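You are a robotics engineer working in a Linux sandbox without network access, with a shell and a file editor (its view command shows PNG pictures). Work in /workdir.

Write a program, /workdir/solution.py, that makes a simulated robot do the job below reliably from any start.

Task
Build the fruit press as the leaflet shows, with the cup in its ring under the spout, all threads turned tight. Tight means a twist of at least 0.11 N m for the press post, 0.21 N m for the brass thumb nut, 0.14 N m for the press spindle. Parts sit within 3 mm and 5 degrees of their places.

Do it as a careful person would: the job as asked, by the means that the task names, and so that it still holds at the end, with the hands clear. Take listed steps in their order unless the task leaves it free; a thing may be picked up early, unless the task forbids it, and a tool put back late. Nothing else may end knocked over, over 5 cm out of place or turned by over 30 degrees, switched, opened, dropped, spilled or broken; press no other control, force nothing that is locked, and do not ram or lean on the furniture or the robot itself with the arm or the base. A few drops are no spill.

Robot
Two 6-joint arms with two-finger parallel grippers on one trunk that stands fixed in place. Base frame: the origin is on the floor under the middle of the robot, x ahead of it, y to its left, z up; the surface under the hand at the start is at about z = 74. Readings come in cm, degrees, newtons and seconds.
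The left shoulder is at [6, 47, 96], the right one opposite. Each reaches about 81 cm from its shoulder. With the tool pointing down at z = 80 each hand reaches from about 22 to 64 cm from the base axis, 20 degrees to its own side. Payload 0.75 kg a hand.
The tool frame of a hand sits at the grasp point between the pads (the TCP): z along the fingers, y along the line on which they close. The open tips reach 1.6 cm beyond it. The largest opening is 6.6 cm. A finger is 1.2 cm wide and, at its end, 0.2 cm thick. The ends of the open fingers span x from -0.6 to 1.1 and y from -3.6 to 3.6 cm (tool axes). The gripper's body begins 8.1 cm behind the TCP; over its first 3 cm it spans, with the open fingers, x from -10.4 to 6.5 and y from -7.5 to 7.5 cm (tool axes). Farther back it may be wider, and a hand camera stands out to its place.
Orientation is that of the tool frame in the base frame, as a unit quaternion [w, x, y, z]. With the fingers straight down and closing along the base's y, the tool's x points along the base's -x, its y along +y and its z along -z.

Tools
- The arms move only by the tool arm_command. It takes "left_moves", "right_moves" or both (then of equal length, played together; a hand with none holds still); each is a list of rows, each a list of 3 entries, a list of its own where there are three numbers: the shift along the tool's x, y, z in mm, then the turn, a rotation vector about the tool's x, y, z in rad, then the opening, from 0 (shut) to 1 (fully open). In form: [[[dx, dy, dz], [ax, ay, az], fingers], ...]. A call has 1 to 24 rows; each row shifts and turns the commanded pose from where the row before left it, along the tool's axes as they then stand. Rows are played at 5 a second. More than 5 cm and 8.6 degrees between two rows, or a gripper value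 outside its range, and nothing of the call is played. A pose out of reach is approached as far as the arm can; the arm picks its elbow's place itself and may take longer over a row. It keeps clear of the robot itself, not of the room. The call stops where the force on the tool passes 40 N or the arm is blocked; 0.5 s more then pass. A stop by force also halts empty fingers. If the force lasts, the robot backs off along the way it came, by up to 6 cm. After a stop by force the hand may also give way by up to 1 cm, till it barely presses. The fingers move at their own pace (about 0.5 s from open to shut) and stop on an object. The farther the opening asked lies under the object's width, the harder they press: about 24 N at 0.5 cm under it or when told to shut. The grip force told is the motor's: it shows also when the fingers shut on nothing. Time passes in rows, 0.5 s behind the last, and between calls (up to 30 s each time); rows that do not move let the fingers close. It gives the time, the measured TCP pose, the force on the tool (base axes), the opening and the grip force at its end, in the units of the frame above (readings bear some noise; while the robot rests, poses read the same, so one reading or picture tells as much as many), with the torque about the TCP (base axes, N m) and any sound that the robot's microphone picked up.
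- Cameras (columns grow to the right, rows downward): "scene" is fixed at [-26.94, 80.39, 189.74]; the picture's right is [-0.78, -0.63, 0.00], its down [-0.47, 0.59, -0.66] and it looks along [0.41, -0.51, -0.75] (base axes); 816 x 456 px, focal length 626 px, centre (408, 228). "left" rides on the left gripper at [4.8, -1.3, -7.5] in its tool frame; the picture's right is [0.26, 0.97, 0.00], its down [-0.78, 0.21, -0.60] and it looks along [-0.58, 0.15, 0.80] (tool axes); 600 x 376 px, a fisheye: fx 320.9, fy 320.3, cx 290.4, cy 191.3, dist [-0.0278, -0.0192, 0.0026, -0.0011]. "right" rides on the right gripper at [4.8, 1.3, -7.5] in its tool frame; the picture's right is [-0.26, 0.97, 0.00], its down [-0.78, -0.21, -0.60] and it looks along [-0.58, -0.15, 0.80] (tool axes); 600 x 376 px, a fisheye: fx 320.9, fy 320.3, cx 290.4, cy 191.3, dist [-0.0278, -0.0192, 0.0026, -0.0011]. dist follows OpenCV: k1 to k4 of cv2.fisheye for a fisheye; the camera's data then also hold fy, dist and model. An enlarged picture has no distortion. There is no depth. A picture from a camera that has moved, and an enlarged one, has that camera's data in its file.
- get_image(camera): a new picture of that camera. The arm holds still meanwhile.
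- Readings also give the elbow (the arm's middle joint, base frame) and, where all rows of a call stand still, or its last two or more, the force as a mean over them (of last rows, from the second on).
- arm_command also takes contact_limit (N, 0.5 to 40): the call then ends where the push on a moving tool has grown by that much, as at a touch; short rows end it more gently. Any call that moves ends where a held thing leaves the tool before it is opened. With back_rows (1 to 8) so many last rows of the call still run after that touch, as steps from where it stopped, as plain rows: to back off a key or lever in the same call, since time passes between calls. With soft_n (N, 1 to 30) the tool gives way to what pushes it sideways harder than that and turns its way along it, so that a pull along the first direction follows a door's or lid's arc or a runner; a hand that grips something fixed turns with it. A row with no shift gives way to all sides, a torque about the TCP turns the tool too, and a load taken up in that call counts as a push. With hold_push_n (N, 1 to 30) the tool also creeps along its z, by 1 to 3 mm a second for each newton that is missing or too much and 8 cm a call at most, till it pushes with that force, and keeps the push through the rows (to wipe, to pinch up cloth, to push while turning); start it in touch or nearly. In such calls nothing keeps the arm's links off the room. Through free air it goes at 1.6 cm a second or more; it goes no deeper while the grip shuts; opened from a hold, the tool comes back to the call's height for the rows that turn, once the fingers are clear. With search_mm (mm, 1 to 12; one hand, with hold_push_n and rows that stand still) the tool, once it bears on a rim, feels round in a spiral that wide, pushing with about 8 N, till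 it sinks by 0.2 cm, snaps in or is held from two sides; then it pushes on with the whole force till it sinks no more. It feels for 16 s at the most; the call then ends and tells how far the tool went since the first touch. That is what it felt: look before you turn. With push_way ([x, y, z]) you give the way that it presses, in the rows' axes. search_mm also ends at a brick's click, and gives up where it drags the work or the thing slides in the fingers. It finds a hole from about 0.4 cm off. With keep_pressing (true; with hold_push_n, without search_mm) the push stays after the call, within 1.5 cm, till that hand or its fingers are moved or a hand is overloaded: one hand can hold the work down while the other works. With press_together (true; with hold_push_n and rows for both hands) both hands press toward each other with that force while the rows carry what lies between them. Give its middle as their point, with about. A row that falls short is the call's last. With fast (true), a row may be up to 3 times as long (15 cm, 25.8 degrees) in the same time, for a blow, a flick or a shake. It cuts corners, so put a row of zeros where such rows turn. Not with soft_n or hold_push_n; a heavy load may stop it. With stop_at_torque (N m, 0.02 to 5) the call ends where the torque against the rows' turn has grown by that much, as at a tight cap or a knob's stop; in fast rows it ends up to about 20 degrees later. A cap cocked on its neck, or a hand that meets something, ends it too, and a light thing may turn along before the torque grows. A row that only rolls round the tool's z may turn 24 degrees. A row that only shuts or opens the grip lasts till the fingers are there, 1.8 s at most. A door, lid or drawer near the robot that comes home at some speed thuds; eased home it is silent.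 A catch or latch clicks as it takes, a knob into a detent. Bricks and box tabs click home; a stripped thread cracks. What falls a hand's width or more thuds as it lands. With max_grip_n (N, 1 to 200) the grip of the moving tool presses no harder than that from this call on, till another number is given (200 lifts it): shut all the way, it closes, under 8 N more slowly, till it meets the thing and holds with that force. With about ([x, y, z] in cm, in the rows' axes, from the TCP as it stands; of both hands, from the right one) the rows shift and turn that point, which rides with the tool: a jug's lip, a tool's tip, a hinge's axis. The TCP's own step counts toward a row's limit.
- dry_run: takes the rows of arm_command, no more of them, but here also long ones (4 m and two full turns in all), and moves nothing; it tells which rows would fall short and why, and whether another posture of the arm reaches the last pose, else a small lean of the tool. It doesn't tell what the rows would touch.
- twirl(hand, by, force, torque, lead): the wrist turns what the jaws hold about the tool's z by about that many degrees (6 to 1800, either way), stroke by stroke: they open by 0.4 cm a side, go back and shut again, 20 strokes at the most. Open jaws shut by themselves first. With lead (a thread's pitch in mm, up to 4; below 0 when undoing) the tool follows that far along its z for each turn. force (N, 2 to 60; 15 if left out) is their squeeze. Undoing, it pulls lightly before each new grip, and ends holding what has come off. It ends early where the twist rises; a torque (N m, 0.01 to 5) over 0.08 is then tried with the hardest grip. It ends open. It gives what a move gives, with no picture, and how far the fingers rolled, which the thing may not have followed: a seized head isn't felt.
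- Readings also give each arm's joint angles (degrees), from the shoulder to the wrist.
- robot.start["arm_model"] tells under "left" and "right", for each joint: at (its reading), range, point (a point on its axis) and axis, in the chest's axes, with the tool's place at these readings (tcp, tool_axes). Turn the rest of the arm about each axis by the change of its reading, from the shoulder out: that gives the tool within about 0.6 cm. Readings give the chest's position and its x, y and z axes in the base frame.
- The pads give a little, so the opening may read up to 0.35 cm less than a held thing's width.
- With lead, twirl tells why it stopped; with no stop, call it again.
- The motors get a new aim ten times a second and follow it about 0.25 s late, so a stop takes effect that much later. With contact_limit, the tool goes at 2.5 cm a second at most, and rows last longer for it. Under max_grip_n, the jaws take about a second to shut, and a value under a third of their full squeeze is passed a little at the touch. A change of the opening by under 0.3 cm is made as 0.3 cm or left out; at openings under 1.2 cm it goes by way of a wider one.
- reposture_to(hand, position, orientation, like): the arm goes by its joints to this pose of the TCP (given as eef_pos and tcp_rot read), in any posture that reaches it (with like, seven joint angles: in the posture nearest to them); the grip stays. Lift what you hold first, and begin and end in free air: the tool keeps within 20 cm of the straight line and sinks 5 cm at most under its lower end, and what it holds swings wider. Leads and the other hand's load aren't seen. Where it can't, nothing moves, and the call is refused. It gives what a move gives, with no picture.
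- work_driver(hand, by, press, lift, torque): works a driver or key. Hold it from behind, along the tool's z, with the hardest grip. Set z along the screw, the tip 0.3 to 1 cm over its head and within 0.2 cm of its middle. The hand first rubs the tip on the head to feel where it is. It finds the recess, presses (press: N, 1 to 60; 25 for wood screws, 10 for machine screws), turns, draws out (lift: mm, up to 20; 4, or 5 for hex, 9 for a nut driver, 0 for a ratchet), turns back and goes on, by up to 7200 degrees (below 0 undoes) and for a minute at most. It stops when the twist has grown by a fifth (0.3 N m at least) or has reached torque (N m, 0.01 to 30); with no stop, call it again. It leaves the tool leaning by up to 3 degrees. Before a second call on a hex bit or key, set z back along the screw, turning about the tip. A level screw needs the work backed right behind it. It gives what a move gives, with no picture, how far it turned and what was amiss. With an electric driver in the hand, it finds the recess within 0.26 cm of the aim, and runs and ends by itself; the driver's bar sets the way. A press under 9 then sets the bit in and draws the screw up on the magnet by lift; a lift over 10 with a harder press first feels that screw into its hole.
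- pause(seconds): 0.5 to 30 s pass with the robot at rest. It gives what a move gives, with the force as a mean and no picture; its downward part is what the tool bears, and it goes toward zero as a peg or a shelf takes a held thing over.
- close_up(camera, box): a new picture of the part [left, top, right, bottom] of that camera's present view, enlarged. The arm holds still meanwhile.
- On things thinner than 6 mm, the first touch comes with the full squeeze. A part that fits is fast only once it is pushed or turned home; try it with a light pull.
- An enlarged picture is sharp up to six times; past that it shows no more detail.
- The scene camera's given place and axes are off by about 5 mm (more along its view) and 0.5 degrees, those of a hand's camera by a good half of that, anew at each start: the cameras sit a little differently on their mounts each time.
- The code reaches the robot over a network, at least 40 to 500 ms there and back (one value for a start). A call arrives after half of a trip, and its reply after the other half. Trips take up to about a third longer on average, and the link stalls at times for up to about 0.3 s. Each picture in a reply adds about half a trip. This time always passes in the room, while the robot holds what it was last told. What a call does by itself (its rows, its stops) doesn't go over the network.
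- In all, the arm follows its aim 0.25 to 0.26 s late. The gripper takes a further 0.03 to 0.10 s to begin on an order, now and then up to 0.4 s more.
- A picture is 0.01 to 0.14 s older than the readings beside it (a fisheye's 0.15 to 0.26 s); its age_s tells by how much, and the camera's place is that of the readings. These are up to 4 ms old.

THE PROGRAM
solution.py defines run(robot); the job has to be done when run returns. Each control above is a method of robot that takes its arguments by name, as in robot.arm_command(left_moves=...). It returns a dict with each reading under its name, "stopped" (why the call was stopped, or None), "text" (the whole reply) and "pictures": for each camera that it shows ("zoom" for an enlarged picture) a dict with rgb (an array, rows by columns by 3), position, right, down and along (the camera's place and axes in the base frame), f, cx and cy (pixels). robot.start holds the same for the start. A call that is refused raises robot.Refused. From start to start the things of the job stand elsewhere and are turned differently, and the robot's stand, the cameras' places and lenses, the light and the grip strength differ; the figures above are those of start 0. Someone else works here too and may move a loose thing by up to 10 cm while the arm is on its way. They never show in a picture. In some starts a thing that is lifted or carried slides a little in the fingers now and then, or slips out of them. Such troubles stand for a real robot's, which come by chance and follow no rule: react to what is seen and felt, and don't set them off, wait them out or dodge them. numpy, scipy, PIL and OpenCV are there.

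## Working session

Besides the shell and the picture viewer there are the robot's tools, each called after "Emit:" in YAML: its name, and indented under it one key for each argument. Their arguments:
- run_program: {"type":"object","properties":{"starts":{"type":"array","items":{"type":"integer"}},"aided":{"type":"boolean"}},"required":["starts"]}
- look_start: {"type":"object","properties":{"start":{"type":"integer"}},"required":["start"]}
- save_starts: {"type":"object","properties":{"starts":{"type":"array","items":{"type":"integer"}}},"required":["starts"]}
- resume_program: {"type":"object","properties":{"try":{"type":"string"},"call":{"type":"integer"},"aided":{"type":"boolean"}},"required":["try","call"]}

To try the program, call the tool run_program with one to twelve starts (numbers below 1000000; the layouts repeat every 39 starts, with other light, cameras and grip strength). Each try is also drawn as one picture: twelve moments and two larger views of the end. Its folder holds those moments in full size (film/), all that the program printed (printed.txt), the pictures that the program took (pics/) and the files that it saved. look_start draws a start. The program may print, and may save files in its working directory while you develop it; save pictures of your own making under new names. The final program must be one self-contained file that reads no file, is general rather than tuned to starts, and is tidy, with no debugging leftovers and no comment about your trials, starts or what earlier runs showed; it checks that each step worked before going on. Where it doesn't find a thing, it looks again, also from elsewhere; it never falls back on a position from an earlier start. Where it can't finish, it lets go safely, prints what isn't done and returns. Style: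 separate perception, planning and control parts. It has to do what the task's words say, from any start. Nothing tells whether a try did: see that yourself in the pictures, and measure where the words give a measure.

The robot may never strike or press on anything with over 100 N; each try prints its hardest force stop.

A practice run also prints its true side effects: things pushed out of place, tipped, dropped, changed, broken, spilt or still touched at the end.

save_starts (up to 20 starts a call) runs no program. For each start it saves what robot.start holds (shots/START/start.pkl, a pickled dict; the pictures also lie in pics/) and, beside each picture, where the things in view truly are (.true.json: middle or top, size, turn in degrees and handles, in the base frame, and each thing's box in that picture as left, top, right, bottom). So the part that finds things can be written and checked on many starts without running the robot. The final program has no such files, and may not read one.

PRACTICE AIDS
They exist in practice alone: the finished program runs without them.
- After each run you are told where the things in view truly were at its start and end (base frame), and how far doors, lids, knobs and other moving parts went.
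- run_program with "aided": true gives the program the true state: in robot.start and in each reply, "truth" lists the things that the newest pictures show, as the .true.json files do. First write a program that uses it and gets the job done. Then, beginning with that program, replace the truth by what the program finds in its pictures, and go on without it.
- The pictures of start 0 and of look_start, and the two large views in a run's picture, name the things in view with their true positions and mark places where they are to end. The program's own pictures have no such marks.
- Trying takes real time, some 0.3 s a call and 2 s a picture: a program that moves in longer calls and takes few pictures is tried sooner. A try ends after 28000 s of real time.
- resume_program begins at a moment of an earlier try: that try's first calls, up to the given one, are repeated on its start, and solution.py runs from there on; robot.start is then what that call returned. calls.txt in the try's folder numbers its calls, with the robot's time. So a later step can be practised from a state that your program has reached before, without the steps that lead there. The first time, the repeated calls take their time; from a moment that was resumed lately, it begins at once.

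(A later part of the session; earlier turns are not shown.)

Emit:
run_program:
  starts: [78,79,80,81,86,88,91,98,101,104,107,111]
  aided: true

```text
start 78: the program crashed; ended at 457 s after 218 calls; force stops 0; side effects: none; picture: runs/039_start78/film.png
truly, at the start (base frame, cm): oak stave middle [44.0, 48.4, 79.7], turned -76.0 degrees; oak stave middle [45.1, 44.3, 79.7], turned -76.0 degrees; oak stave middle [46.1, 40.3, 79.7], turned -76.0 degrees; oak stave middle [47.2, 36.2, 79.7], turned -76.0 degrees; oak stave middle [48.2, 32.1, 79.7], turned -76.0 degrees; oak stave middle [49.5, 49.8, 79.7], turned -76.0 degrees; oak stave middle [50.5, 45.7, 79.7], turned -76.0 degrees; oak stave middle [51.5, 41.7, 79.7], turned -76.0 degrees; oak stave middle [52.6, 37.6, 79.7], turned -76.0 degrees; oak stave middle [53.6, 33.5, 79.7], turned -76.0 degrees; basket hoop middle [51.3, -21.3, 74.8], turned 102.0 degrees; pressing ram middle [30.8, 37.5, 79.6], turned -67.0 degrees; press yoke middle [25.4, -22.2, 75.0], turned -88.0 degrees; enamel juice cup middle [33.9, 51.6, 75.7], turned -143.0 degrees; press post middle [33.6, -12.8, 83.7], turned -89.0 degrees; brass thumb nut middle [33.7, -17.7, 77.5], turned -89.0 degrees
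truly, at the end (base frame, cm): oak stave middle [44.0, 48.4, 79.7], turned -76.0 degrees; oak stave middle [45.1, 44.3, 79.7], turned -76.0 degrees; oak stave middle [46.0, 40.8, 79.7], turned -76.0 degrees; oak stave middle [52.5, 9.4, 75.4], turned -180.0 degrees; oak stave middle [44.5, 14.7, 84.6], turned -126.0 degrees; oak stave middle [46.7, 11.8, 84.6], turned 18.0 degrees; oak stave middle [50.5, 45.7, 79.7], turned -76.0 degrees; oak stave middle [51.5, 41.7, 79.7], turned -76.0 degrees; oak stave middle [44.4, 5.2, 84.6], turned -54.0 degrees; oak stave middle [53.6, 33.5, 79.7], turned -76.0 degrees; basket hoop middle [51.3, -21.3, 74.8], turned 102.0 degrees; pressing ram middle [30.8, 37.5, 79.6], turned -67.0 degrees; press yoke middle [25.4, -22.2, 75.0], turned -88.0 degrees; enamel juice cup middle [33.9, 51.6, 75.7], turned -143.0 degrees; press post middle [33.6, -12.8, 83.7], turned -89.0 degrees; brass thumb nut middle [33.7, -17.7, 77.5], turned -89.0 degrees
e stave 2.
Again: no hand can grip the stave 2.

 FAIL s-18 161 no hand can grip the stave 2
 HEARD 175 thud; Again: the stave 7 has left the fingers.
s-54 81; Again: the stave 3 has to be found again: it is no longer where it was.
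Again: no hand can grip the stave 3.
Again: no hand can grip the stave 3.
Again: no hand can grip the stave 3.

 FAIL s-90 218 no hand can grip the stave 3
Traceback (most recent call last):
  File "solution.py", line 2515, in persist
    return work(*details)
  File "solution.py", line 2701, in fit
    if not W.seated(target): job.fit_part(shape,target)
                             ~~~~~~~~~~~~^^^^^^^^^^^^^^
  File "solution.py", line 2353, in fit_part
    arm = next((arm for arm in self.arms.values() if arm.load), None) or self.pick_up(self.world.supply(shape), target)
                                                                         ~~~~~~~~~~~~^^^^^^^^^^^^^^^^^^^^^^^^^^^^^^^^^^
  File "solution.py", line 2200, in pick_up
    raise Stuck(f"no hand can grip the {part.name}")
<run_path>.Stuck: no hand can grip the stave 3

The above exception was the direct cause of the following exception:

Traceback (most recent call last):
  File "solution.py", line 2712, in drop_run
    job.persist(work,shape,target,attempts=5); print(n,'%d'%(robot.t-t),end='; '); note('DONE',n)
    ~~~~~~~~~~~^^^^^^^^^^^^^^^^^^^^^^^^^^^^^^
  File "solution.py", line 2520, in persist
    raise Stuck(trouble) from trouble
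<run_path>.Stuck: no hand can grip the stave 3

During handling of the above exception, another exception occurred:

Traceback (most recent call last):
  File "solution.py", line 2729, in run
    NOTE['robot']=robot=Logged(robot); drop_run(robot); print('\ncalls',robot.n)
                                       ~~~~~~~~^^^^^^^
  File "solution.py", line 2714, in drop_run
    print('\n FAIL',n,robot.n,e); note('FAIL',n,e); save_state(job,'stuck'+n); DROP['armed']=False
                                                    ~~~~~~~~~~^^^^^^^^^^^^^^^
  File "solution.py", line 2605, in save_state
    with open(f'state/{r.n}_{name}.pkl','wb') as f: P(f).dump(job)
                                                    ~~~~~~~~~^^^^^
_pickle.PicklingError: Can't pickle <class '<run_path>.Shape'>: import of module '<run_path>' failed

start 79: the program crashed; ended at 691 s after 339 calls; force stops 0; side effects: fp stave on the floor; picture: runs/039_start79/film.png
truly, at the start (base frame, cm): oak stave middle [52.5, 43.4, 79.7], turned -88.0 degrees; oak stave middle [52.7, 39.2, 79.7], turned -88.0 degrees; oak stave middle [52.9, 35.0, 79.7], turned -88.0 degrees; oak stave middle [53.1, 30.8, 79.7], turned -88.0 degrees; oak stave middle [53.3, 26.6, 79.7], turned -88.0 degrees; oak stave middle [58.1, 43.6, 79.7], turned -88.0 degrees; oak stave middle [58.3, 39.4, 79.7], turned -88.0 degrees; oak stave middle [58.5, 35.2, 79.7], turned -88.0 degrees; oak stave middle [58.7, 31.0, 79.7], turned -88.0 degrees; oak stave middle [58.9, 26.8, 79.7], turned -88.0 degrees; basket hoop middle [49.6, -24.5, 74.8], turned 5.0 degrees; pressing ram middle [38.6, 28.9, 79.6], turned -51.0 degrees; press yoke middle [28.9, -33.1, 75.0], turned -87.0 degrees; enamel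 juice cup middle [41.5, 41.6, 75.7], turned 64.0 degrees; press post middle [37.3, -14.6, 83.7], turned -91.0 degrees; brass thumb nut middle [37.2, -19.5, 77.5], turned -91.0 degrees
truly, at the end (base frame, cm): 
has to be found again: it no longer lies where it did.
Again: no hand can grip the stave 6.

 FAIL s-54 298 the stave 6 has to be found again: it no longer lies where it did
 HEARD 314 thud; Again: the stave 7 has left the fingers.
Again: no hand can grip the stave 7.
Again: no hand can grip the stave 7.
Again: no hand can grip the stave 7.

 FAIL s-90 339 no hand can grip the stave 7
Traceback (most recent call last):
  File "solution.py", line 2515, in persist
    return work(*details)
  File "solution.py", line 2701, in fit
    if not W.seated(target): job.fit_part(shape,target)
                             ~~~~~~~~~~~~^^^^^^^^^^^^^^
  File "solution.py", line 2353, in fit_part
    arm = next((arm for arm in self.arms.values() if arm.load), None) or self.pick_up(self.world.supply(shape), target)
                                                                         ~~~~~~~~~~~~^^^^^^^^^^^^^^^^^^^^^^^^^^^^^^^^^^
  File "solution.py", line 2200, in pick_up
    raise Stuck(f"no hand can grip the {part.name}")
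<run_path>.Stuck: no hand can grip the stave 7

The above exception was the direct cause of the following exception:

Traceback (most recent call last):
  File "solution.py", line 2712, in drop_run
    job.persist(work,shape,target,attempts=5); print(n,'%d'%(robot.t-t),end='; '); note('DONE',n)
    ~~~~~~~~~~~^^^^^^^^^^^^^^^^^^^^^^^^^^^^^^
  File "solution.py", line 2520, in persist
    raise Stuck(trouble) from trouble
<run_path>.Stuck: no hand can grip the stave 7

During handling of the above exception, another exception occurred:

Traceback (most recent call last):
  File "solution.py", line 2729, in run
    NOTE['robot']=robot=Logged(robot); drop_run(robot); print('\ncalls',robot.n)
                                       ~~~~~~~~^^^^^^^
  File "solution.py", line 2714, in drop_run
    print('\n FAIL',n,robot.n,e); note('FAIL',n,e); save_state(job,'stuck'+n); DROP['armed']=False
                                                    ~~~~~~~~~~^^^^^^^^^^^^^^^
  File "solution.py", line 2605, in save_state
    with open(f'state/{r.n}_{name}.pkl','wb') as f: P(f).dump(job)
                                                    ~~~~~~~~~^^^^^
_pickle.PicklingError: Can't pickle <class '<run_path>.Shape'>: import of module '<run_path>' failed

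start 80: the program crashed; ended at 278 s after 113 calls; force stops 0; side effects: none; picture: runs/039_start80/film.png
truly, at the start (base frame, cm): oak stave middle [41.9, 44.4, 79.7], turned -83.0 degrees; oak stave middle [42.4, 40.2, 79.7], turned -83.0 degrees; oak stave middle [43.0, 36.1, 79.7], turned -83.0 degrees; oak stave middle [43.5, 31.9, 79.7], turned -83.0 degrees; oak stave middle [44.0, 27.7, 79.7], turned -83.0 degrees; oak stave middle [47.5, 45.1, 79.7], turned -83.0 degrees; oak stave middle [48.0, 40.9, 79.7], turned -83.0 degrees; oak stave middle [48.5, 36.8, 79.7], turned -83.0 degrees; oak stave middle [49.0, 32.6, 79.7], turned -83.0 degrees; oak stave middle [49.5, 28.4, 79.7], turned -83.0 degrees; basket hoop middle [51.6, -19.8, 74.8], turned 2.0 degrees; pressing ram middle [30.0, 25.2, 79.6], turned 8.0 degrees; press yoke middle [30.9, -23.2, 75.0], turned -90.0 degrees; enamel juice cup middle [61.0, 39.1, 75.7], turned -21.0 degrees; press post middle [38.2, -16.1, 83.7], turned -91.0 degrees; brass thumb nut middle [38.1, -21.0, 77.5], turned -91.0 degrees
truly, at the end (base frame, cm): oak stave middle [41.9, 44.4, 79.7], turned -83.0 degrees; oak stave middle [42.4, 40.2, 79.7], turned -83.0 degrees; oak stave middle [49.9, 17.4, 80.1], turned -114.0 degrees; oak stave middle [43.5, 31.9, 79.7], turned -83.0 degrees; oak stave middle [44.0, 27.7, 79.7], turned -83.0 degrees; oak stave middle [47.5, 45.1, 79.7], turned -83.0 degrees; oak stave middle [58.7, 35.1, 75.4], turned 20.0 degrees; oak stave middle [48.5, 36.8, 79.7], turned -83.0 degrees; oak stave middle [49.0, 32.6, 79.7], turned -83.0 degrees; oak stave middle [49.5, 28.4, 79.7], turned -83.0 degrees; basket hoop middle [51.6, -19.8, 74.8], turned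 2.0 degrees; pressing ram middle [30.0, 25.2, 79.6], turned 8.0 degrees; press yoke middle [30.9, -23.2, 75.0], turned -90.0 degrees; enamel juice cup middle [61.0, 39.1, 75.7], turned -21.0 degrees; press post middle [38.2, -16.1, 83.7], turned -91.0 degrees; brass thumb nut middle [38.1, -21.0, 77.5], turned -91.0 degrees
in: the stave 3 has left the fingers.
Again: no hand can grip the stave 3.
Again: no hand can grip the stave 3.
Again: no hand can grip the stave 3.

 FAIL s54 90 no hand can grip the stave 3
Again: the stave 9 has left the fingers.
Again: no hand can grip the stave 9.
Again: no hand can grip the stave 9.
Again: no hand can grip the stave 9.

 FAIL s18 113 no hand can grip the stave 9
Traceback (most recent call last):
  File "solution.py", line 2515, in persist
    return work(*details)
  File "solution.py", line 2701, in fit
    if not W.seated(target): job.fit_part(shape,target)
                             ~~~~~~~~~~~~^^^^^^^^^^^^^^
  File "solution.py", line 2353, in fit_part
    arm = next((arm for arm in self.arms.values() if arm.load), None) or self.pick_up(self.world.supply(shape), target)
                                                                         ~~~~~~~~~~~~^^^^^^^^^^^^^^^^^^^^^^^^^^^^^^^^^^
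  File "solution.py", line 2200, in pick_up
    raise Stuck(f"no hand can grip the {part.name}")
<run_path>.Stuck: no hand can grip the stave 9

The above exception was the direct cause of the following exception:

Traceback (most recent call last):
  File "solution.py", line 2712, in drop_run
    job.persist(work,shape,target,attempts=5); print(n,'%d'%(robot.t-t),end='; '); note('DONE',n)
    ~~~~~~~~~~~^^^^^^^^^^^^^^^^^^^^^^^^^^^^^^
  File "solution.py", line 2520, in persist
    raise Stuck(trouble) from trouble
<run_path>.Stuck: no hand can grip the stave 9

During handling of the above exception, another exception occurred:

Traceback (most recent call last):
  File "solution.py", line 2729, in run
    NOTE['robot']=robot=Logged(robot); drop_run(robot); print('\ncalls',robot.n)
                                       ~~~~~~~~^^^^^^^
  File "solution.py", line 2714, in drop_run
    print('\n FAIL',n,robot.n,e); note('FAIL',n,e); save_state(job,'stuck'+n); DROP['armed']=False
                                                    ~~~~~~~~~~^^^^^^^^^^^^^^^
  File "solution.py", line 2605, in save_state
    with open(f'state/{r.n}_{name}.pkl','wb') as f: P(f).dump(job)
                                                    ~~~~~~~~~^^^^^
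_pickle.PicklingError: Can't pickle <class '<run_path>.Shape'>: import of module '<run_path>' failed

start 81: the program crashed; ended at 453 s after 202 calls; force stops 0; side effects: none; picture: runs/039_start81/film.png
truly, at the start (base frame, cm): oak stave middle [40.7, 37.4, 79.7], turned -96.0 degrees; oak stave middle [40.3, 33.2, 79.7], turned -96.0 degrees; oak stave middle [39.8, 29.1, 79.7], turned -96.0 degrees; oak stave middle [39.4, 24.9, 79.7], turned -96.0 degrees; oak stave middle [38.9, 20.7, 79.7], turned -96.0 degrees; oak stave middle [46.3, 36.8, 79.7], turned -96.0 degrees; oak stave middle [45.8, 32.6, 79.7], turned -96.0 degrees; oak stave middle [45.4, 28.5, 79.7], turned -96.0 degrees; oak stave middle [45.0, 24.3, 79.7], turned -96.0 degrees; oak stave middle [44.5, 20.1, 79.7], turned -96.0 degrees; basket hoop middle [52.4, -24.1, 74.8], turned -161.0 degrees; pressing ram middle [28.3, 24.1, 79.6], turned -74.0 degrees; press yoke middle [24.7, -28.8, 75.0], turned 91.0 degrees; enamel juice cup middle [63.2, 15.0, 75.7], turned 57.0 degrees; press post middle [31.0, -19.7, 83.7], turned -88.0 degrees; brass thumb nut middle [31.2, -24.6, 77.5], turned -88.0 degrees
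truly, at the end (base frame, cm): 
the stave 4.
Again: no hand can grip the stave 4.

 FAIL s54 88 no hand can grip the stave 4
 HEARD 103 thud; Again: the stave 1 has left the fingers.
s18 171; Again: the stave 8 has to be found again: it is no longer where it was.
Again: no hand can grip the stave 8.
Again: no hand can grip the stave 8.
Again: no hand can grip the stave 8.

 FAIL s-18 202 no hand can grip the stave 8
Traceback (most recent call last):
  File "solution.py", line 2515, in persist
    return work(*details)
  File "solution.py", line 2701, in fit
    if not W.seated(target): job.fit_part(shape,target)
                             ~~~~~~~~~~~~^^^^^^^^^^^^^^
  File "solution.py", line 2353, in fit_part
    arm = next((arm for arm in self.arms.values() if arm.load), None) or self.pick_up(self.world.supply(shape), target)
                                                                         ~~~~~~~~~~~~^^^^^^^^^^^^^^^^^^^^^^^^^^^^^^^^^^
  File "solution.py", line 2200, in pick_up
    raise Stuck(f"no hand can grip the {part.name}")
<run_path>.Stuck: no hand can grip the stave 8

The above exception was the direct cause of the following exception:

Traceback (most recent call last):
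  File "solution.py", line 2712, in drop_run
    job.persist(work,shape,target,attempts=5); print(n,'%d'%(robot.t-t),end='; '); note('DONE',n)
    ~~~~~~~~~~~^^^^^^^^^^^^^^^^^^^^^^^^^^^^^^
  File "solution.py", line 2520, in persist
    raise Stuck(trouble) from trouble
<run_path>.Stuck: no hand can grip the stave 8

During handling of the above exception, another exception occurred:

Traceback (most recent call last):
  File "solution.py", line 2729, in run
    NOTE['robot']=robot=Logged(robot); drop_run(robot); print('\ncalls',robot.n)
                                       ~~~~~~~~^^^^^^^
  File "solution.py", line 2714, in drop_run
    print('\n FAIL',n,robot.n,e); note('FAIL',n,e); save_state(job,'stuck'+n); DROP['armed']=False
                                                    ~~~~~~~~~~^^^^^^^^^^^^^^^
  File "solution.py", line 2605, in save_state
    with open(f'state/{r.n}_{name}.pkl','wb') as f: P(f).dump(job)
                                                    ~~~~~~~~~^^^^^
_pickle.PicklingError: Can't pickle <class '<run_path>.Shape'>: import of module '<run_path>' failed

start 86: the program crashed; ended at 289 s after 126 calls; force stops 0; side effects: none; picture: runs/039_start86/film.png
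truly, at the start (base frame, cm): oak stave middle [60.8, 41.1, 79.7], turned -105.0 degrees; oak stave middle [59.7, 37.1, 79.7], turned -105.0 degrees; oak stave middle [58.6, 33.0, 79.7], turned -105.0 degrees; oak stave middle [57.5, 29.0, 79.7], turned -105.0 degrees; oak stave middle [56.3, 24.9, 79.7], turned -105.0 degrees; oak stave middle [66.2, 39.7, 79.7], turned -105.0 degrees; oak stave middle [65.1, 35.6, 79.7], turned -105.0 degrees; oak stave middle [64.0, 31.6, 79.7], turned -105.0 degrees; oak stave middle [62.9, 27.5, 79.7], turned -105.0 degrees; oak stave middle [61.7, 23.5, 79.7], turned -105.0 degrees; basket hoop middle [61.6, -30.9, 74.8], turned -92.0 degrees; pressing ram middle [41.3, 26.2, 79.6], turned -95.0 degrees; press yoke middle [36.6, -26.1, 75.0], turned -84.0 degrees; enamel juice cup middle [36.3, 41.1, 75.7], turned 119.0 degrees; press post middle [46.0, -13.3, 83.7], turned -90.0 degrees; brass thumb nut middle [46.0, -18.2, 77.5], turned -90.0 degrees
truly, at the end (base frame, cm): oak stave middle [60.8, 41.1, 79.7], turned -105.0 degrees; oak stave middle [59.7, 37.1, 79.7], turned -105.0 degrees; oak stave middle [58.6, 33.0, 79.7], turned -105.0 degrees; oak stave middle [57.5, 29.0, 79.7], turned -105.0 degrees; oak stave middle [66.6, 10.6, 74.5], turned 146.0 degrees; oak stave middle [66.2, 39.7, 79.7], turned -105.0 degrees; oak stave middle [65.1, 35.6, 79.7], turned -105.0 degrees; oak stave middle [64.0, 31.6, 79.7], turned -105.0 degrees; oak stave middle [62.9, 27.5, 79.7], turned -105.0 degrees; oak stave middle [67.0, 20.7, 74.5], turned -69.0 degrees; basket hoop middle [61.6, -30.9, 74.8], turned -92.0 degrees; pressing ram middle [41.3, 26.2, 79.6], turned -95.0 degrees; press yoke middle [36.6, -26.1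, 75.0], turned -84.0 degrees; enamel juice cup middle [36.3, 41.1, 75.7], turned 119.0 degrees; press post middle [46.0, -13.3, 83.7], turned -90.0 degrees; brass thumb nut middle [46.0, -18.2, 77.5], turned -90.0 degrees
s left the fingers.
Again: no hand can grip the stave 6.
Again: no hand can grip the stave 6.
Again: no hand can grip the stave 6.

 FAIL s54 103 no hand can grip the stave 6
 HEARD 117 thud; Again: the stave 1 has left the fingers.
Again: no hand can grip the stave 1.
Again: no hand can grip the stave 1.
Again: no hand can grip the stave 1.

 FAIL s18 126 no hand can grip the stave 1
Traceback (most recent call last):
  File "solution.py", line 2515, in persist
    return work(*details)
  File "solution.py", line 2701, in fit
    if not W.seated(target): job.fit_part(shape,target)
                             ~~~~~~~~~~~~^^^^^^^^^^^^^^
  File "solution.py", line 2353, in fit_part
    arm = next((arm for arm in self.arms.values() if arm.load), None) or self.pick_up(self.world.supply(shape), target)
                                                                         ~~~~~~~~~~~~^^^^^^^^^^^^^^^^^^^^^^^^^^^^^^^^^^
  File "solution.py", line 2200, in pick_up
    raise Stuck(f"no hand can grip the {part.name}")
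<run_path>.Stuck: no hand can grip the stave 1

The above exception was the direct cause of the following exception:

Traceback (most recent call last):
  File "solution.py", line 2712, in drop_run
    job.persist(work,shape,target,attempts=5); print(n,'%d'%(robot.t-t),end='; '); note('DONE',n)
    ~~~~~~~~~~~^^^^^^^^^^^^^^^^^^^^^^^^^^^^^^
  File "solution.py", line 2520, in persist
    raise Stuck(trouble) from trouble
<run_path>.Stuck: no hand can grip the stave 1

During handling of the above exception, another exception occurred:

Traceback (most recent call last):
  File "solution.py", line 2729, in run
    NOTE['robot']=robot=Logged(robot); drop_run(robot); print('\ncalls',robot.n)
                                       ~~~~~~~~^^^^^^^
  File "solution.py", line 2714, in drop_run
    print('\n FAIL',n,robot.n,e); note('FAIL',n,e); save_state(job,'stuck'+n); DROP['armed']=False
                                                    ~~~~~~~~~~^^^^^^^^^^^^^^^
  File "solution.py", line 2605, in save_state
    with open(f'state/{r.n}_{name}.pkl','wb') as f: P(f).dump(job)
                                                    ~~~~~~~~~^^^^^
_pickle.PicklingError: Can't pickle <class '<run_path>.Shape'>: import of module '<run_path>' failed

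start 88: the program crashed; ended at 440 s after 204 calls; force stops 0; side effects: none; picture: runs/039_start88/film.png
truly, at the start (base frame, cm): oak stave middle [41.8, 52.6, 79.7], turned -92.0 degrees; oak stave middle [41.7, 48.4, 79.7], turned -92.0 degrees; oak stave middle [41.6, 44.2, 79.7], turned -92.0 degrees; oak stave middle [41.5, 40.0, 79.7], turned -92.0 degrees; oak stave middle [41.4, 35.8, 79.7], turned -92.0 degrees; oak stave middle [47.4, 52.4, 79.7], turned -92.0 degrees; oak stave middle [47.3, 48.2, 79.7], turned -92.0 degrees; oak stave middle [47.2, 44.1, 79.7], turned -92.0 degrees; oak stave middle [47.1, 39.9, 79.7], turned -92.0 degrees; oak stave middle [47.0, 35.7, 79.7], turned -92.0 degrees; basket hoop middle [52.9, -22.1, 74.8], turned 93.0 degrees; pressing ram middle [29.0, 48.9, 79.6], turned 115.0 degrees; press yoke middle [29.9, -27.1, 75.0], turned 89.0 degrees; enamel juice cup middle [55.8, 63.8, 75.7], turned -102.0 degrees; press post middle [37.3, -7.6, 83.7], turned -93.0 degrees; brass thumb nut middle [37.1, -12.5, 77.5], turned -93.0 degrees
truly, at the end (base frame, cm): oak stave middle [41.8, 52.6, 79.7], turned -92.0 degrees; oak stave middle [38.0, 47.1, 76.6], turned 178.0 degrees; oak stave middle [51.6, 13.2, 84.6], turned 162.0 degrees; oak stave middle [42.0, 40.6, 77.1], turned -32.0 degrees; oak stave middle [48.9, 31.4, 75.4], turned -77.0 degrees; oak stave middle [47.4, 52.4, 79.7], turned -92.0 degrees; oak stave middle [47.3, 48.3, 79.7], turned -92.0 degrees; oak stave middle [47.2, 44.6, 79.7], turned -92.0 degrees; oak stave middle [47.1, 39.9, 79.7], turned -92.0 degrees; oak stave middle [47.0, 35.7, 79.7], turned -92.0 degrees; basket hoop middle [52.9, -22.1, 74.8],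 turned 93.0 degrees; pressing ram middle [28.8, 49.0, 79.6], turned 115.0 degrees; press yoke middle [29.9, -27.1, 75.0], turned 89.0 degrees; enamel juice cup middle [55.8, 63.8, 75.7], turned -102.0 degrees; press post middle [37.3, -7.6, 83.7], turned -93.0 degrees; brass thumb nut middle [37.1, -12.5, 77.5], turned -93.0 degrees
 stave 3.

 FAIL s18 119 no hand can grip the stave 3
 HEARD 131 thud; Again: the stave 2 has left the fingers.
s-18 64; Again: the stave 1 has to be found again: it is no longer where it was.
Again: the stave 1 has left the fingers.
Again: the stave 1 has to be found again: it is no longer where it was.
Again: no hand can grip the stave 1.

 FAIL s-54 204 no hand can grip the stave 1
Traceback (most recent call last):
  File "solution.py", line 2515, in persist
    return work(*details)
  File "solution.py", line 2701, in fit
    if not W.seated(target): job.fit_part(shape,target)
                             ~~~~~~~~~~~~^^^^^^^^^^^^^^
  File "solution.py", line 2353, in fit_part
    arm = next((arm for arm in self.arms.values() if arm.load), None) or self.pick_up(self.world.supply(shape), target)
                                                                         ~~~~~~~~~~~~^^^^^^^^^^^^^^^^^^^^^^^^^^^^^^^^^^
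  File "solution.py", line 2200, in pick_up
    raise Stuck(f"no hand can grip the {part.name}")
<run_path>.Stuck: no hand can grip the stave 1

The above exception was the direct cause of the following exception:

Traceback (most recent call last):
  File "solution.py", line 2712, in drop_run
    job.persist(work,shape,target,attempts=5); print(n,'%d'%(robot.t-t),end='; '); note('DONE',n)
    ~~~~~~~~~~~^^^^^^^^^^^^^^^^^^^^^^^^^^^^^^
  File "solution.py", line 2520, in persist
    raise Stuck(trouble) from trouble
<run_path>.Stuck: no hand can grip the stave 1

During handling of the above exception, another exception occurred:

Traceback (most recent call last):
  File "solution.py", line 2729, in run
    NOTE['robot']=robot=Logged(robot); drop_run(robot); print('\ncalls',robot.n)
                                       ~~~~~~~~^^^^^^^
  File "solution.py", line 2714, in drop_run
    print('\n FAIL',n,robot.n,e); note('FAIL',n,e); save_state(job,'stuck'+n); DROP['armed']=False
                                                    ~~~~~~~~~~^^^^^^^^^^^^^^^
  File "solution.py", line 2605, in save_state
    with open(f'state/{r.n}_{name}.pkl','wb') as f: P(f).dump(job)
                                                    ~~~~~~~~~^^^^^
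_pickle.PicklingError: Can't pickle <class '<run_path>.Shape'>: import of module '<run_path>' failed

start 91: the program crashed; ended at 661 s after 268 calls; force stops 0; side effects: fp stave on the floor; picture: runs/039_start91/film.png
truly, at the start (base frame, cm): oak stave middle [43.1, 42.8, 79.7], turned -87.0 degrees; oak stave middle [43.4, 38.6, 79.7], turned -87.0 degrees; oak stave middle [43.6, 34.4, 79.7], turned -87.0 degrees; oak stave middle [43.9, 30.2, 79.7], turned -87.0 degrees; oak stave middle [44.2, 26.0, 79.7], turned -87.0 degrees; oak stave middle [48.7, 43.1, 79.7], turned -87.0 degrees; oak stave middle [49.0, 38.9, 79.7], turned -87.0 degrees; oak stave middle [49.2, 34.7, 79.7], turned -87.0 degrees; oak stave middle [49.5, 30.5, 79.7], turned -87.0 degrees; oak stave middle [49.7, 26.4, 79.7], turned -87.0 degrees; basket hoop middle [54.1, -33.2, 74.8], turned 110.0 degrees; pressing ram middle [32.2, 27.1, 79.6], turned 106.0 degrees; press yoke middle [29.0, -25.7, 75.0], turned -96.0 degrees; enamel juice cup middle [62.0, 23.3, 75.7], turned 151.0 degrees; press post middle [38.7, -17.6, 83.7], turned -93.0 degrees; brass thumb nut middle [38.4, -22.5, 77.5], turned -93.0 degrees
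truly, at the end (base frame, cm): oak stave middle [43.2, 42.8, 79.7], turned -87.0 degrees; oak stave middle [51.6, 6.8, 84.6], turned -162.0 degrees; oak stave middle [51.6, 3.2, 84.6], turned -18.0 degrees; oak stave middle [32.8, 4.6, 0.5], turned 106.0 degrees; oak stave middle [54.6, 20.2, 74.5], turned -1.0 degrees; oak stave middle [48.7, 43.1, 79.7], turned -87.0 degrees; oak stave middle [49.0, 38.9, 79.7], turned -87.0 degrees; oak stave middle [49.2, 34.7, 79.7], turned -87.0 degrees; oak stave middle [49.4, 31.1, 79.7], turned -87.0 degrees; oak stave middle [49.7, 26.4, 79.7], turned -87.0 degrees; basket hoop middle [54.1, -33.2, 74.8], turned 110.0 degrees; pressing ram middle [32.2, 27.1, 79.6], turned 106.0 degrees; press yoke middle [29.0, -25.7, 75.0], turned -96.0 degrees; enamel juice cup middle [62.0, 23.3, 75.7], turned 151.0 degrees; press post middle [38.7, -17.6, 83.7], turned -93.0 degrees; brass thumb nut middle [38.4, -22.5, 77.5], turned -93.0 degrees
3 has left the fingers.
Again: no hand can grip the stave 3.
Again: no hand can grip the stave 3.
Again: no hand can grip the stave 3.
s-18 136;  HEARD 243 thud;  HEARD 244 thud, thud, thud; Again: the stave 2 has left the fingers.
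Again: no hand can grip the stave 2.
Again: no hand can grip the stave 2.
Again: no hand can grip the stave 2.

 FAIL s-54 268 no hand can grip the stave 2
Traceback (most recent call last):
  File "solution.py", line 2515, in persist
    return work(*details)
  File "solution.py", line 2701, in fit
    if not W.seated(target): job.fit_part(shape,target)
                             ~~~~~~~~~~~~^^^^^^^^^^^^^^
  File "solution.py", line 2353, in fit_part
    arm = next((arm for arm in self.arms.values() if arm.load), None) or self.pick_up(self.world.supply(shape), target)
                                                                         ~~~~~~~~~~~~^^^^^^^^^^^^^^^^^^^^^^^^^^^^^^^^^^
  File "solution.py", line 2200, in pick_up
    raise Stuck(f"no hand can grip the {part.name}")
<run_path>.Stuck: no hand can grip the stave 2

The above exception was the direct cause of the following exception:

Traceback (most recent call last):
  File "solution.py", line 2712, in drop_run
    job.persist(work,shape,target,attempts=5); print(n,'%d'%(robot.t-t),end='; '); note('DONE',n)
    ~~~~~~~~~~~^^^^^^^^^^^^^^^^^^^^^^^^^^^^^^
  File "solution.py", line 2520, in persist
    raise Stuck(trouble) from trouble
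<run_path>.Stuck: no hand can grip the stave 2

During handling of the above exception, another exception occurred:

Traceback (most recent call last):
  File "solution.py", line 2729, in run
    NOTE['robot']=robot=Logged(robot); drop_run(robot); print('\ncalls',robot.n)
                                       ~~~~~~~~^^^^^^^
  File "solution.py", line 2714, in drop_run
    print('\n FAIL',n,robot.n,e); note('FAIL',n,e); save_state(job,'stuck'+n); DROP['armed']=False
                                                    ~~~~~~~~~~^^^^^^^^^^^^^^^
  File "solution.py", line 2605, in save_state
    with open(f'state/{r.n}_{name}.pkl','wb') as f: P(f).dump(job)
                                                    ~~~~~~~~~^^^^^
_pickle.PicklingError: Can't pickle <class '<run_path>.Shape'>: import of module '<run_path>' failed

start 98: the program crashed; ended at 529 s after 269 calls; force stops 0; side effects: fp stave on the floor; picture: runs/039_start98/film.png
truly, at the start (base frame, cm): oak stave middle [48.5, 42.3, 79.7], turned -93.0 degrees; oak stave middle [48.3, 38.1, 79.7], turned -93.0 degrees; oak stave middle [48.1, 33.9, 79.7], turned -93.0 degrees; oak stave middle [47.8, 29.7, 79.7], turned -93.0 degrees; oak stave middle [47.6, 25.5, 79.7], turned -93.0 degrees; oak stave middle [54.1, 42.0, 79.7], turned -93.0 degrees; oak stave middle [53.9, 37.8, 79.7], turned -93.0 degrees; oak stave middle [53.7, 33.6, 79.7], turned -93.0 degrees; oak stave middle [53.4, 29.4, 79.7], turned -93.0 degrees; oak stave middle [53.2, 25.2, 79.7], turned -93.0 degrees; basket hoop middle [56.7, -23.3, 74.8], turned -91.0 degrees; pressing ram middle [33.5, 27.4, 79.6], turned -71.0 degrees; press yoke middle [28.6, -24.2, 75.0], turned 93.0 degrees; enamel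 juice cup middle [37.9, 43.6, 75.7], turned -144.0 degrees; press post middle [36.6, -12.7, 83.7], turned -85.0 degrees; brass thumb nut middle [37.0, -17.6, 77.5], turned -85.0 degrees
truly, at the end (base frame, cm): oak stave middle [48.5, 42.3, 79.7], turned -93.0 degrees; oak stave middle [64.1, 32.1, 75.4], turned -115.0 degrees; oak stave middle [48.1, 33.9, 79.7], turned -93.0 degrees; oak stave middle [47.8, 29.7, 79.7], turned -93.0 degrees; oak stave middle [51.6, 3.1, 84.6], turned -18.0 degrees; oak stave middle [54.1, 42.0, 79.7], turned -93.0 degrees; oak stave middle [12.1, 20.3, 0.5], turned -103.0 degrees; oak stave middle [49.5, 9.8, 84.6], turned 54.0 degrees; oak stave middle [53.4, 29.4, 79.7], turned -93.0 degrees; oak stave middle [53.2, 25.2, 79.7], turned -93.0 degrees; basket hoop middle [56.7, -23.3, 74.8], turned -91.0 degrees; pressing ram middle [33.5, 27.4, 79.6], turned -71.0 degrees; press yoke middle [28.6, -24.2, 75.0], turned 93.0 degrees; enamel juice cup middle [37.9, 43.6, 75.7], turned -144.0 degrees; press post middle [36.6, -12.7, 83.7], turned -85.0 degrees; brass thumb nut middle [37.0, -17.6, 77.5], turned -85.0 degrees
nd can grip the stave 4.
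Again: no hand can grip the stave 4.

 FAIL s18 157 no hand can grip the stave 4
Again: the stave 1 has left the fingers.
s-18 142;  HEARD 244 thud;  HEARD 245 thud; Again: the stave 9 has left the fingers.
Again: no hand can grip the stave 9.
Again: no hand can grip the stave 9.
Again: no hand can grip the stave 9.

 FAIL s-54 269 no hand can grip the stave 9
Traceback (most recent call last):
  File "solution.py", line 2515, in persist
    return work(*details)
  File "solution.py", line 2701, in fit
    if not W.seated(target): job.fit_part(shape,target)
                             ~~~~~~~~~~~~^^^^^^^^^^^^^^
  File "solution.py", line 2353, in fit_part
    arm = next((arm for arm in self.arms.values() if arm.load), None) or self.pick_up(self.world.supply(shape), target)
                                                                         ~~~~~~~~~~~~^^^^^^^^^^^^^^^^^^^^^^^^^^^^^^^^^^
  File "solution.py", line 2200, in pick_up
    raise Stuck(f"no hand can grip the {part.name}")
<run_path>.Stuck: no hand can grip the stave 9

The above exception was the direct cause of the following exception:

Traceback (most recent call last):
  File "solution.py", line 2712, in drop_run
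    job.persist(work,shape,target,attempts=5); print(n,'%d'%(robot.t-t),end='; '); note('DONE',n)
    ~~~~~~~~~~~^^^^^^^^^^^^^^^^^^^^^^^^^^^^^^
  File "solution.py", line 2520, in persist
    raise Stuck(trouble) from trouble
<run_path>.Stuck: no hand can grip the stave 9

During handling of the above exception, another exception occurred:

Traceback (most recent call last):
  File "solution.py", line 2729, in run
    NOTE['robot']=robot=Logged(robot); drop_run(robot); print('\ncalls',robot.n)
                                       ~~~~~~~~^^^^^^^
  File "solution.py", line 2714, in drop_run
    print('\n FAIL',n,robot.n,e); note('FAIL',n,e); save_state(job,'stuck'+n); DROP['armed']=False
                                                    ~~~~~~~~~~^^^^^^^^^^^^^^^
  File "solution.py", line 2605, in save_state
    with open(f'state/{r.n}_{name}.pkl','wb') as f: P(f).dump(job)
                                                    ~~~~~~~~~^^^^^
_pickle.PicklingError: Can't pickle <class '<run_path>.Shape'>: import of module '<run_path>' failed

start 101: the program crashed; ended at 280 s after 103 calls; force stops 0; side effects: none; picture: runs/039_start101/film.png
truly, at the start (base frame, cm): oak stave middle [53.6, 41.9, 79.7], turned -99.0 degrees; oak stave middle [53.0, 37.8, 79.7], turned -99.0 degrees; oak stave middle [52.3, 33.6, 79.7], turned -99.0 degrees; oak stave middle [51.6, 29.5, 79.7], turned -99.0 degrees; oak stave middle [50.9, 25.3, 79.7], turned -99.0 degrees; oak stave middle [59.2, 41.0, 79.7], turned -99.0 degrees; oak stave middle [58.5, 36.9, 79.7], turned -99.0 degrees; oak stave middle [57.8, 32.7, 79.7], turned -99.0 degrees; oak stave middle [57.1, 28.6, 79.7], turned -99.0 degrees; oak stave middle [56.5, 24.4, 79.7], turned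 -99.0 degrees; basket hoop middle [56.4, -28.4, 74.8], turned -36.0 degrees; pressing ram middle [37.7, 30.0, 79.6], turned -80.0 degrees; press yoke middle [30.6, -24.9, 75.0], turned -89.0 degrees; enamel juice cup middle [36.4, 42.1, 75.7], turned -166.0 degrees; press post middle [38.3, -14.4, 83.7], turned -88.0 degrees; brass thumb nut middle [38.5, -19.3, 77.5], turned -88.0 degrees
truly, at the end (base frame, cm): oak stave middle [53.6, 41.9, 79.7], turned -99.0 degrees; oak stave middle [53.0, 37.8, 79.7], turned -99.0 degrees; oak stave middle [52.3, 33.6, 79.7], turned -99.0 degrees; oak stave middle [51.6, 29.5, 79.7], turned -99.0 degrees; oak stave middle [51.0, 25.7, 79.7], turned -99.0 degrees; oak stave middle [59.2, 41.0, 79.7], turned -99.0 degrees; oak stave middle [58.5, 36.9, 79.7], turned -99.0 degrees; oak stave middle [37.5, 23.5, 74.5], turned 96.0 degrees; oak stave middle [57.1, 28.6, 79.7], turned -99.0 degrees; oak stave middle [56.5, 24.4, 79.7], turned -99.0 degrees; basket hoop middle [56.4, -28.4, 74.8], turned -36.0 degrees; pressing ram middle [37.7, 30.0, 79.6], turned -80.0 degrees; press yoke middle [30.6, -24.9, 75.0], turned -89.0 degrees; enamel juice cup middle [36.4, 42.1, 75.7], turned -166.0 degrees; press post middle [38.3, -14.4, 83.7], turned -88.0 degrees; brass thumb nut middle [38.5, -19.3, 77.5], turned -88.0 degrees
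ngers.
Again: no hand can grip the stave 8.
Again: no hand can grip the stave 8.
Again: no hand can grip the stave 8.

 FAIL s54 89 no hand can grip the stave 8
Again: the stave 1 has to be found again: it is no longer where it was.
Again: no hand can grip the stave 1.
Again: no hand can grip the stave 1.
Again: no hand can grip the stave 1.

 FAIL s18 103 no hand can grip the stave 1
Traceback (most recent call last):
  File "solution.py", line 2515, in persist
    return work(*details)
  File "solution.py", line 2701, in fit
    if not W.seated(target): job.fit_part(shape,target)
                             ~~~~~~~~~~~~^^^^^^^^^^^^^^
  File "solution.py", line 2353, in fit_part
    arm = next((arm for arm in self.arms.values() if arm.load), None) or self.pick_up(self.world.supply(shape), target)
                                                                         ~~~~~~~~~~~~^^^^^^^^^^^^^^^^^^^^^^^^^^^^^^^^^^
  File "solution.py", line 2200, in pick_up
    raise Stuck(f"no hand can grip the {part.name}")
<run_path>.Stuck: no hand can grip the stave 1

The above exception was the direct cause of the following exception:

Traceback (most recent call last):
  File "solution.py", line 2712, in drop_run
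    job.persist(work,shape,target,attempts=5); print(n,'%d'%(robot.t-t),end='; '); note('DONE',n)
    ~~~~~~~~~~~^^^^^^^^^^^^^^^^^^^^^^^^^^^^^^
  File "solution.py", line 2520, in persist
    raise Stuck(trouble) from trouble
<run_path>.Stuck: no hand can grip the stave 1

During handling of the above exception, another exception occurred:

Traceback (most recent call last):
  File "solution.py", line 2729, in run
    NOTE['robot']=robot=Logged(robot); drop_run(robot); print('\ncalls',robot.n)
                                       ~~~~~~~~^^^^^^^
  File "solution.py", line 2714, in drop_run
    print('\n FAIL',n,robot.n,e); note('FAIL',n,e); save_state(job,'stuck'+n); DROP['armed']=False
                                                    ~~~~~~~~~~^^^^^^^^^^^^^^^
  File "solution.py", line 2605, in save_state
    with open(f'state/{r.n}_{name}.pkl','wb') as f: P(f).dump(job)
                                                    ~~~~~~~~~^^^^^
_pickle.PicklingError: Can't pickle <class '<run_path>.Shape'>: import of module '<run_path>' failed

start 104: the program crashed; ended at 262 s after 116 calls; force stops 0; side effects: none; picture: runs/039_start104/film.png
truly, at the start (base frame, cm): oak stave middle [57.2, 49.3, 79.7], turned -91.0 degrees; oak stave middle [57.1, 45.1, 79.7], turned -91.0 degrees; oak stave middle [57.0, 40.9, 79.7], turned -91.0 degrees; oak stave middle [57.0, 36.7, 79.7], turned -91.0 degrees; oak stave middle [56.9, 32.5, 79.7], turned -91.0 degrees; oak stave middle [62.8, 49.2, 79.7], turned -91.0 degrees; oak stave middle [62.7, 45.0, 79.7], turned -91.0 degrees; oak stave middle [62.6, 40.8, 79.7], turned -91.0 degrees; oak stave middle [62.6, 36.6, 79.7], turned -91.0 degrees; oak stave middle [62.5, 32.4, 79.7], turned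 -91.0 degrees; basket hoop middle [62.0, -22.7, 74.8], turned -176.0 degrees; pressing ram middle [39.2, 32.9, 79.6], turned 87.0 degrees; press yoke middle [36.9, -18.1, 75.0], turned -88.0 degrees; enamel juice cup middle [36.9, 51.4, 75.7], turned 149.0 degrees; press post middle [45.2, -10.2, 83.7], turned -90.0 degrees; brass thumb nut middle [45.2, -15.1, 77.5], turned -90.0 degrees
truly, at the end (base frame, cm): oak stave middle [57.2, 49.3, 79.7], turned -91.0 degrees; oak stave middle [48.6, 45.5, 75.4], turned 4.0 degrees; oak stave middle [57.0, 40.9, 79.7], turned -91.0 degrees; oak stave middle [57.0, 36.7, 79.7], turned -91.0 degrees; oak stave middle [63.7, 21.8, 74.5], turned 110.0 degrees; oak stave middle [62.8, 49.2, 79.7], turned -91.0 degrees; oak stave middle [62.7, 45.0, 79.7], turned -91.0 degrees; oak stave middle [62.6, 40.8, 79.7], turned -91.0 degrees; oak stave middle [62.6, 36.6, 79.7], turned -91.0 degrees; oak stave middle [62.5, 32.4, 79.7], turned -91.0 degrees; basket hoop middle [62.0, -22.7, 74.8], turned -176.0 degrees; pressing ram middle [39.2, 32.9, 79.6], turned 87.0 degrees; press yoke middle [36.9, -18.1, 75.0], turned -88.0 degrees; enamel juice cup middle [36.9, 51.4, 75.7], turned 149.0 degrees; press post middle [45.2, -10.2, 83.7], turned -90.0 degrees; brass thumb nut middle [45.2, -15.1, 77.5], turned -90.0 degrees
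as left the fingers.
Again: no hand can grip the stave 1.
Again: no hand can grip the stave 1.
Again: no hand can grip the stave 1.

 FAIL s54 94 no hand can grip the stave 1
 HEARD 107 thud; Again: the stave 4 has left the fingers.
Again: no hand can grip the stave 4.
Again: no hand can grip the stave 4.
Again: no hand can grip the stave 4.

 FAIL s18 116 no hand can grip the stave 4
Traceback (most recent call last):
  File "solution.py", line 2515, in persist
    return work(*details)
  File "solution.py", line 2701, in fit
    if not W.seated(target): job.fit_part(shape,target)
                             ~~~~~~~~~~~~^^^^^^^^^^^^^^
  File "solution.py", line 2353, in fit_part
    arm = next((arm for arm in self.arms.values() if arm.load), None) or self.pick_up(self.world.supply(shape), target)
                                                                         ~~~~~~~~~~~~^^^^^^^^^^^^^^^^^^^^^^^^^^^^^^^^^^
  File "solution.py", line 2200, in pick_up
    raise Stuck(f"no hand can grip the {part.name}")
<run_path>.Stuck: no hand can grip the stave 4

The above exception was the direct cause of the following exception:

Traceback (most recent call last):
  File "solution.py", line 2712, in drop_run
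    job.persist(work,shape,target,attempts=5); print(n,'%d'%(robot.t-t),end='; '); note('DONE',n)
    ~~~~~~~~~~~^^^^^^^^^^^^^^^^^^^^^^^^^^^^^^
  File "solution.py", line 2520, in persist
    raise Stuck(trouble) from trouble
<run_path>.Stuck: no hand can grip the stave 4

During handling of the above exception, another exception occurred:

Traceback (most recent call last):
  File "solution.py", line 2729, in run
    NOTE['robot']=robot=Logged(robot); drop_run(robot); print('\ncalls',robot.n)
                                       ~~~~~~~~^^^^^^^
  File "solution.py", line 2714, in drop_run
    print('\n FAIL',n,robot.n,e); note('FAIL',n,e); save_state(job,'stuck'+n); DROP['armed']=False
                                                    ~~~~~~~~~~^^^^^^^^^^^^^^^
  File "solution.py", line 2605, in save_state
    with open(f'state/{r.n}_{name}.pkl','wb') as f: P(f).dump(job)
                                                    ~~~~~~~~~^^^^^
_pickle.PicklingError: Can't pickle <class '<run_path>.Shape'>: import of module '<run_path>' failed

start 107: the program crashed; ended at 401 s after 191 calls; force stops 0; side effects: none; picture: runs/039_start107/film.png
truly, at the start (base frame, cm): oak stave middle [49.6, 48.0, 79.7], turned -87.0 degrees; oak stave middle [49.9, 43.9, 79.7], turned -87.0 degrees; oak stave middle [50.1, 39.7, 79.7], turned -87.0 degrees; oak stave middle [50.4, 35.5, 79.7], turned -87.0 degrees; oak stave middle [50.6, 31.3, 79.7], turned -87.0 degrees; oak stave middle [55.2, 48.4, 79.7], turned -87.0 degrees; oak stave middle [55.4, 44.2, 79.7], turned -87.0 degrees; oak stave middle [55.7, 40.0, 79.7], turned -87.0 degrees; oak stave middle [56.0, 35.8, 79.7], turned -87.0 degrees; oak stave middle [56.2, 31.6, 79.7], turned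 -87.0 degrees; basket hoop middle [57.5, -17.7, 74.8], turned 11.0 degrees; pressing ram middle [34.5, 34.4, 79.6], turned -59.0 degrees; press yoke middle [29.6, -24.0, 75.0], turned -85.0 degrees; enamel juice cup middle [40.5, 49.3, 75.7], turned 94.0 degrees; press post middle [38.0, -7.7, 83.7], turned -85.0 degrees; brass thumb nut middle [38.4, -12.6, 77.5], turned -85.0 degrees
truly, at the end (base frame, cm): oak stave middle [49.6, 48.1, 79.7], turned -87.0 degrees; oak stave middle [49.9, 43.9, 79.7], turned -87.0 degrees; oak stave middle [50.1, 39.7, 79.7], turned -87.0 degrees; oak stave middle [49.6, 35.4, 79.9], turned -87.0 degrees; oak stave middle [51.6, 11.8, 84.6], turned 18.0 degrees; oak stave middle [55.2, 48.4, 79.7], turned -87.0 degrees; oak stave middle [55.4, 44.2, 79.7], turned -87.0 degrees; oak stave middle [63.7, 24.8, 74.5], turned -7.0 degrees; oak stave middle [75.8, 25.7, 74.5], turned 95.0 degrees; oak stave middle [56.2, 31.6, 79.7], turned -87.0 degrees; basket hoop middle [57.5, -17.7, 74.8], turned 11.0 degrees; pressing ram middle [34.5, 34.4, 79.6], turned -59.0 degrees; press yoke middle [29.6, -24.0, 75.0], turned -85.0 degrees; enamel juice cup middle [40.5, 49.3, 75.7], turned 94.0 degrees; press post middle [38.0, -7.7, 83.7], turned -85.0 degrees; brass thumb nut middle [38.4, -12.6, 77.5], turned -85.0 degrees
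 stave 8.

 FAIL s54 87 no hand can grip the stave 8
 HEARD 104 thud; Again: the stave 1 has left the fingers.
s18 98;  HEARD 149 thud; Again: the stave 7 has left the fingers.
 STOP 170 held thing left tool; ;  HEARD 170 thud; Again: the stave 7 has left the fingers.
Again: no hand can grip the stave 7.
Again: no hand can grip the stave 7.

 FAIL s-18 191 no hand can grip the stave 7
Traceback (most recent call last):
  File "solution.py", line 2515, in persist
    return work(*details)
  File "solution.py", line 2701, in fit
    if not W.seated(target): job.fit_part(shape,target)
                             ~~~~~~~~~~~~^^^^^^^^^^^^^^
  File "solution.py", line 2353, in fit_part
    arm = next((arm for arm in self.arms.values() if arm.load), None) or self.pick_up(self.world.supply(shape), target)
                                                                         ~~~~~~~~~~~~^^^^^^^^^^^^^^^^^^^^^^^^^^^^^^^^^^
  File "solution.py", line 2200, in pick_up
    raise Stuck(f"no hand can grip the {part.name}")
<run_path>.Stuck: no hand can grip the stave 7

The above exception was the direct cause of the following exception:

Traceback (most recent call last):
  File "solution.py", line 2712, in drop_run
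    job.persist(work,shape,target,attempts=5); print(n,'%d'%(robot.t-t),end='; '); note('DONE',n)
    ~~~~~~~~~~~^^^^^^^^^^^^^^^^^^^^^^^^^^^^^^
  File "solution.py", line 2520, in persist
    raise Stuck(trouble) from trouble
<run_path>.Stuck: no hand can grip the stave 7

During handling of the above exception, another exception occurred:

Traceback (most recent call last):
  File "solution.py", line 2729, in run
    NOTE['robot']=robot=Logged(robot); drop_run(robot); print('\ncalls',robot.n)
                                       ~~~~~~~~^^^^^^^
  File "solution.py", line 2714, in drop_run
    print('\n FAIL',n,robot.n,e); note('FAIL',n,e); save_state(job,'stuck'+n); DROP['armed']=False
                                                    ~~~~~~~~~~^^^^^^^^^^^^^^^
  File "solution.py", line 2605, in save_state
    with open(f'state/{r.n}_{name}.pkl','wb') as f: P(f).dump(job)
                                                    ~~~~~~~~~^^^^^
_pickle.PicklingError: Can't pickle <class '<run_path>.Shape'>: import of module '<run_path>' failed

start 111: the program crashed; ended at 408 s after 186 calls; force stops 0; side effects: none; picture: runs/039_start111/film.png
truly, at the start (base frame, cm): oak stave middle [50.2, 51.2, 79.7], turned -92.0 degrees; oak stave middle [50.1, 47.0, 79.7], turned -92.0 degrees; oak stave middle [49.9, 42.8, 79.7], turned -92.0 degrees; oak stave middle [49.8, 38.6, 79.7], turned -92.0 degrees; oak stave middle [49.7, 34.4, 79.7], turned -92.0 degrees; oak stave middle [55.8, 51.0, 79.7], turned -92.0 degrees; oak stave middle [55.7, 46.8, 79.7], turned -92.0 degrees; oak stave middle [55.5, 42.6, 79.7], turned -92.0 degrees; oak stave middle [55.4, 38.4, 79.7], turned -92.0 degrees; oak stave middle [55.3, 34.2, 79.7], turned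 -92.0 degrees; basket hoop middle [63.8, -14.5, 74.8], turned -10.0 degrees; pressing ram middle [38.6, 48.3, 79.6], turned 124.0 degrees; press yoke middle [35.2, -16.7, 75.0], turned -93.0 degrees; enamel juice cup middle [72.6, 27.7, 75.7], turned -126.0 degrees; press post middle [42.5, -7.1, 83.7], turned -86.0 degrees; brass thumb nut middle [42.9, -12.0, 77.5], turned -86.0 degrees
truly, at the end (base frame, cm): oak stave middle [50.2, 51.2, 79.7], turned -92.0 degrees; oak stave middle [50.1, 47.0, 79.7], turned -92.0 degrees; oak stave middle [49.9, 42.8, 79.7], turned -92.0 degrees; oak stave middle [63.4, 25.8, 74.5], turned -131.0 degrees; oak stave middle [54.4, 19.8, 84.6], turned 54.0 degrees; oak stave middle [55.8, 51.0, 79.7], turned -92.0 degrees; oak stave middle [55.7, 46.8, 79.7], turned -92.0 degrees; oak stave middle [55.5, 42.6, 79.7], turned -92.0 degrees; oak stave middle [66.3, 15.5, 74.5], turned 105.0 degrees; oak stave middle [55.3, 34.2, 79.7], turned -92.0 degrees; basket hoop middle [63.8, -14.5, 74.8], turned -10.0 degrees; pressing ram middle [38.6, 48.3, 79.6], turned 124.0 degrees; press yoke middle [35.2, -16.7, 75.0], turned -93.0 degrees; enamel juice cup middle [72.7, 27.7, 75.7], turned -125.0 degrees; press post middle [42.5, -7.1, 83.7], turned -86.0 degrees; brass thumb nut middle [42.9, -12.0, 77.5], turned -86.0 degrees
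: the stave 2 has left the fingers.
Again: no hand can grip the stave 2.
Again: no hand can grip the stave 2.
Again: no hand can grip the stave 2.

 FAIL s18 146 no hand can grip the stave 2
Again: the stave 7 has left the fingers.
Again: no hand can grip the stave 7.
Again: no hand can grip the stave 7.
Again: no hand can grip the stave 7.

 FAIL s-18 186 no hand can grip the stave 7
Traceback (most recent call last):
  File "solution.py", line 2515, in persist
    return work(*details)
  File "solution.py", line 2701, in fit
    if not W.seated(target): job.fit_part(shape,target)
                             ~~~~~~~~~~~~^^^^^^^^^^^^^^
  File "solution.py", line 2353, in fit_part
    arm = next((arm for arm in self.arms.values() if arm.load), None) or self.pick_up(self.world.supply(shape), target)
                                                                         ~~~~~~~~~~~~^^^^^^^^^^^^^^^^^^^^^^^^^^^^^^^^^^
  File "solution.py", line 2200, in pick_up
    raise Stuck(f"no hand can grip the {part.name}")
<run_path>.Stuck: no hand can grip the stave 7

The above exception was the direct cause of the following exception:

Traceback (most recent call last):
  File "solution.py", line 2712, in drop_run
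    job.persist(work,shape,target,attempts=5); print(n,'%d'%(robot.t-t),end='; '); note('DONE',n)
    ~~~~~~~~~~~^^^^^^^^^^^^^^^^^^^^^^^^^^^^^^
  File "solution.py", line 2520, in persist
    raise Stuck(trouble) from trouble
<run_path>.Stuck: no hand can grip the stave 7

During handling of the above exception, another exception occurred:

Traceback (most recent call last):
  File "solution.py", line 2729, in run
    NOTE['robot']=robot=Logged(robot); drop_run(robot); print('\ncalls',robot.n)
                                       ~~~~~~~~^^^^^^^
  File "solution.py", line 2714, in drop_run
    print('\n FAIL',n,robot.n,e); note('FAIL',n,e); save_state(job,'stuck'+n); DROP['armed']=False
                                                    ~~~~~~~~~~^^^^^^^^^^^^^^^
  File "solution.py", line 2605, in save_state
    with open(f'state/{r.n}_{name}.pkl','wb') as f: P(f).dump(job)
                                                    ~~~~~~~~~^^^^^
_pickle.PicklingError: Can't pickle <class '<run_path>.Shape'>: import of module '<run_path>' failed
```

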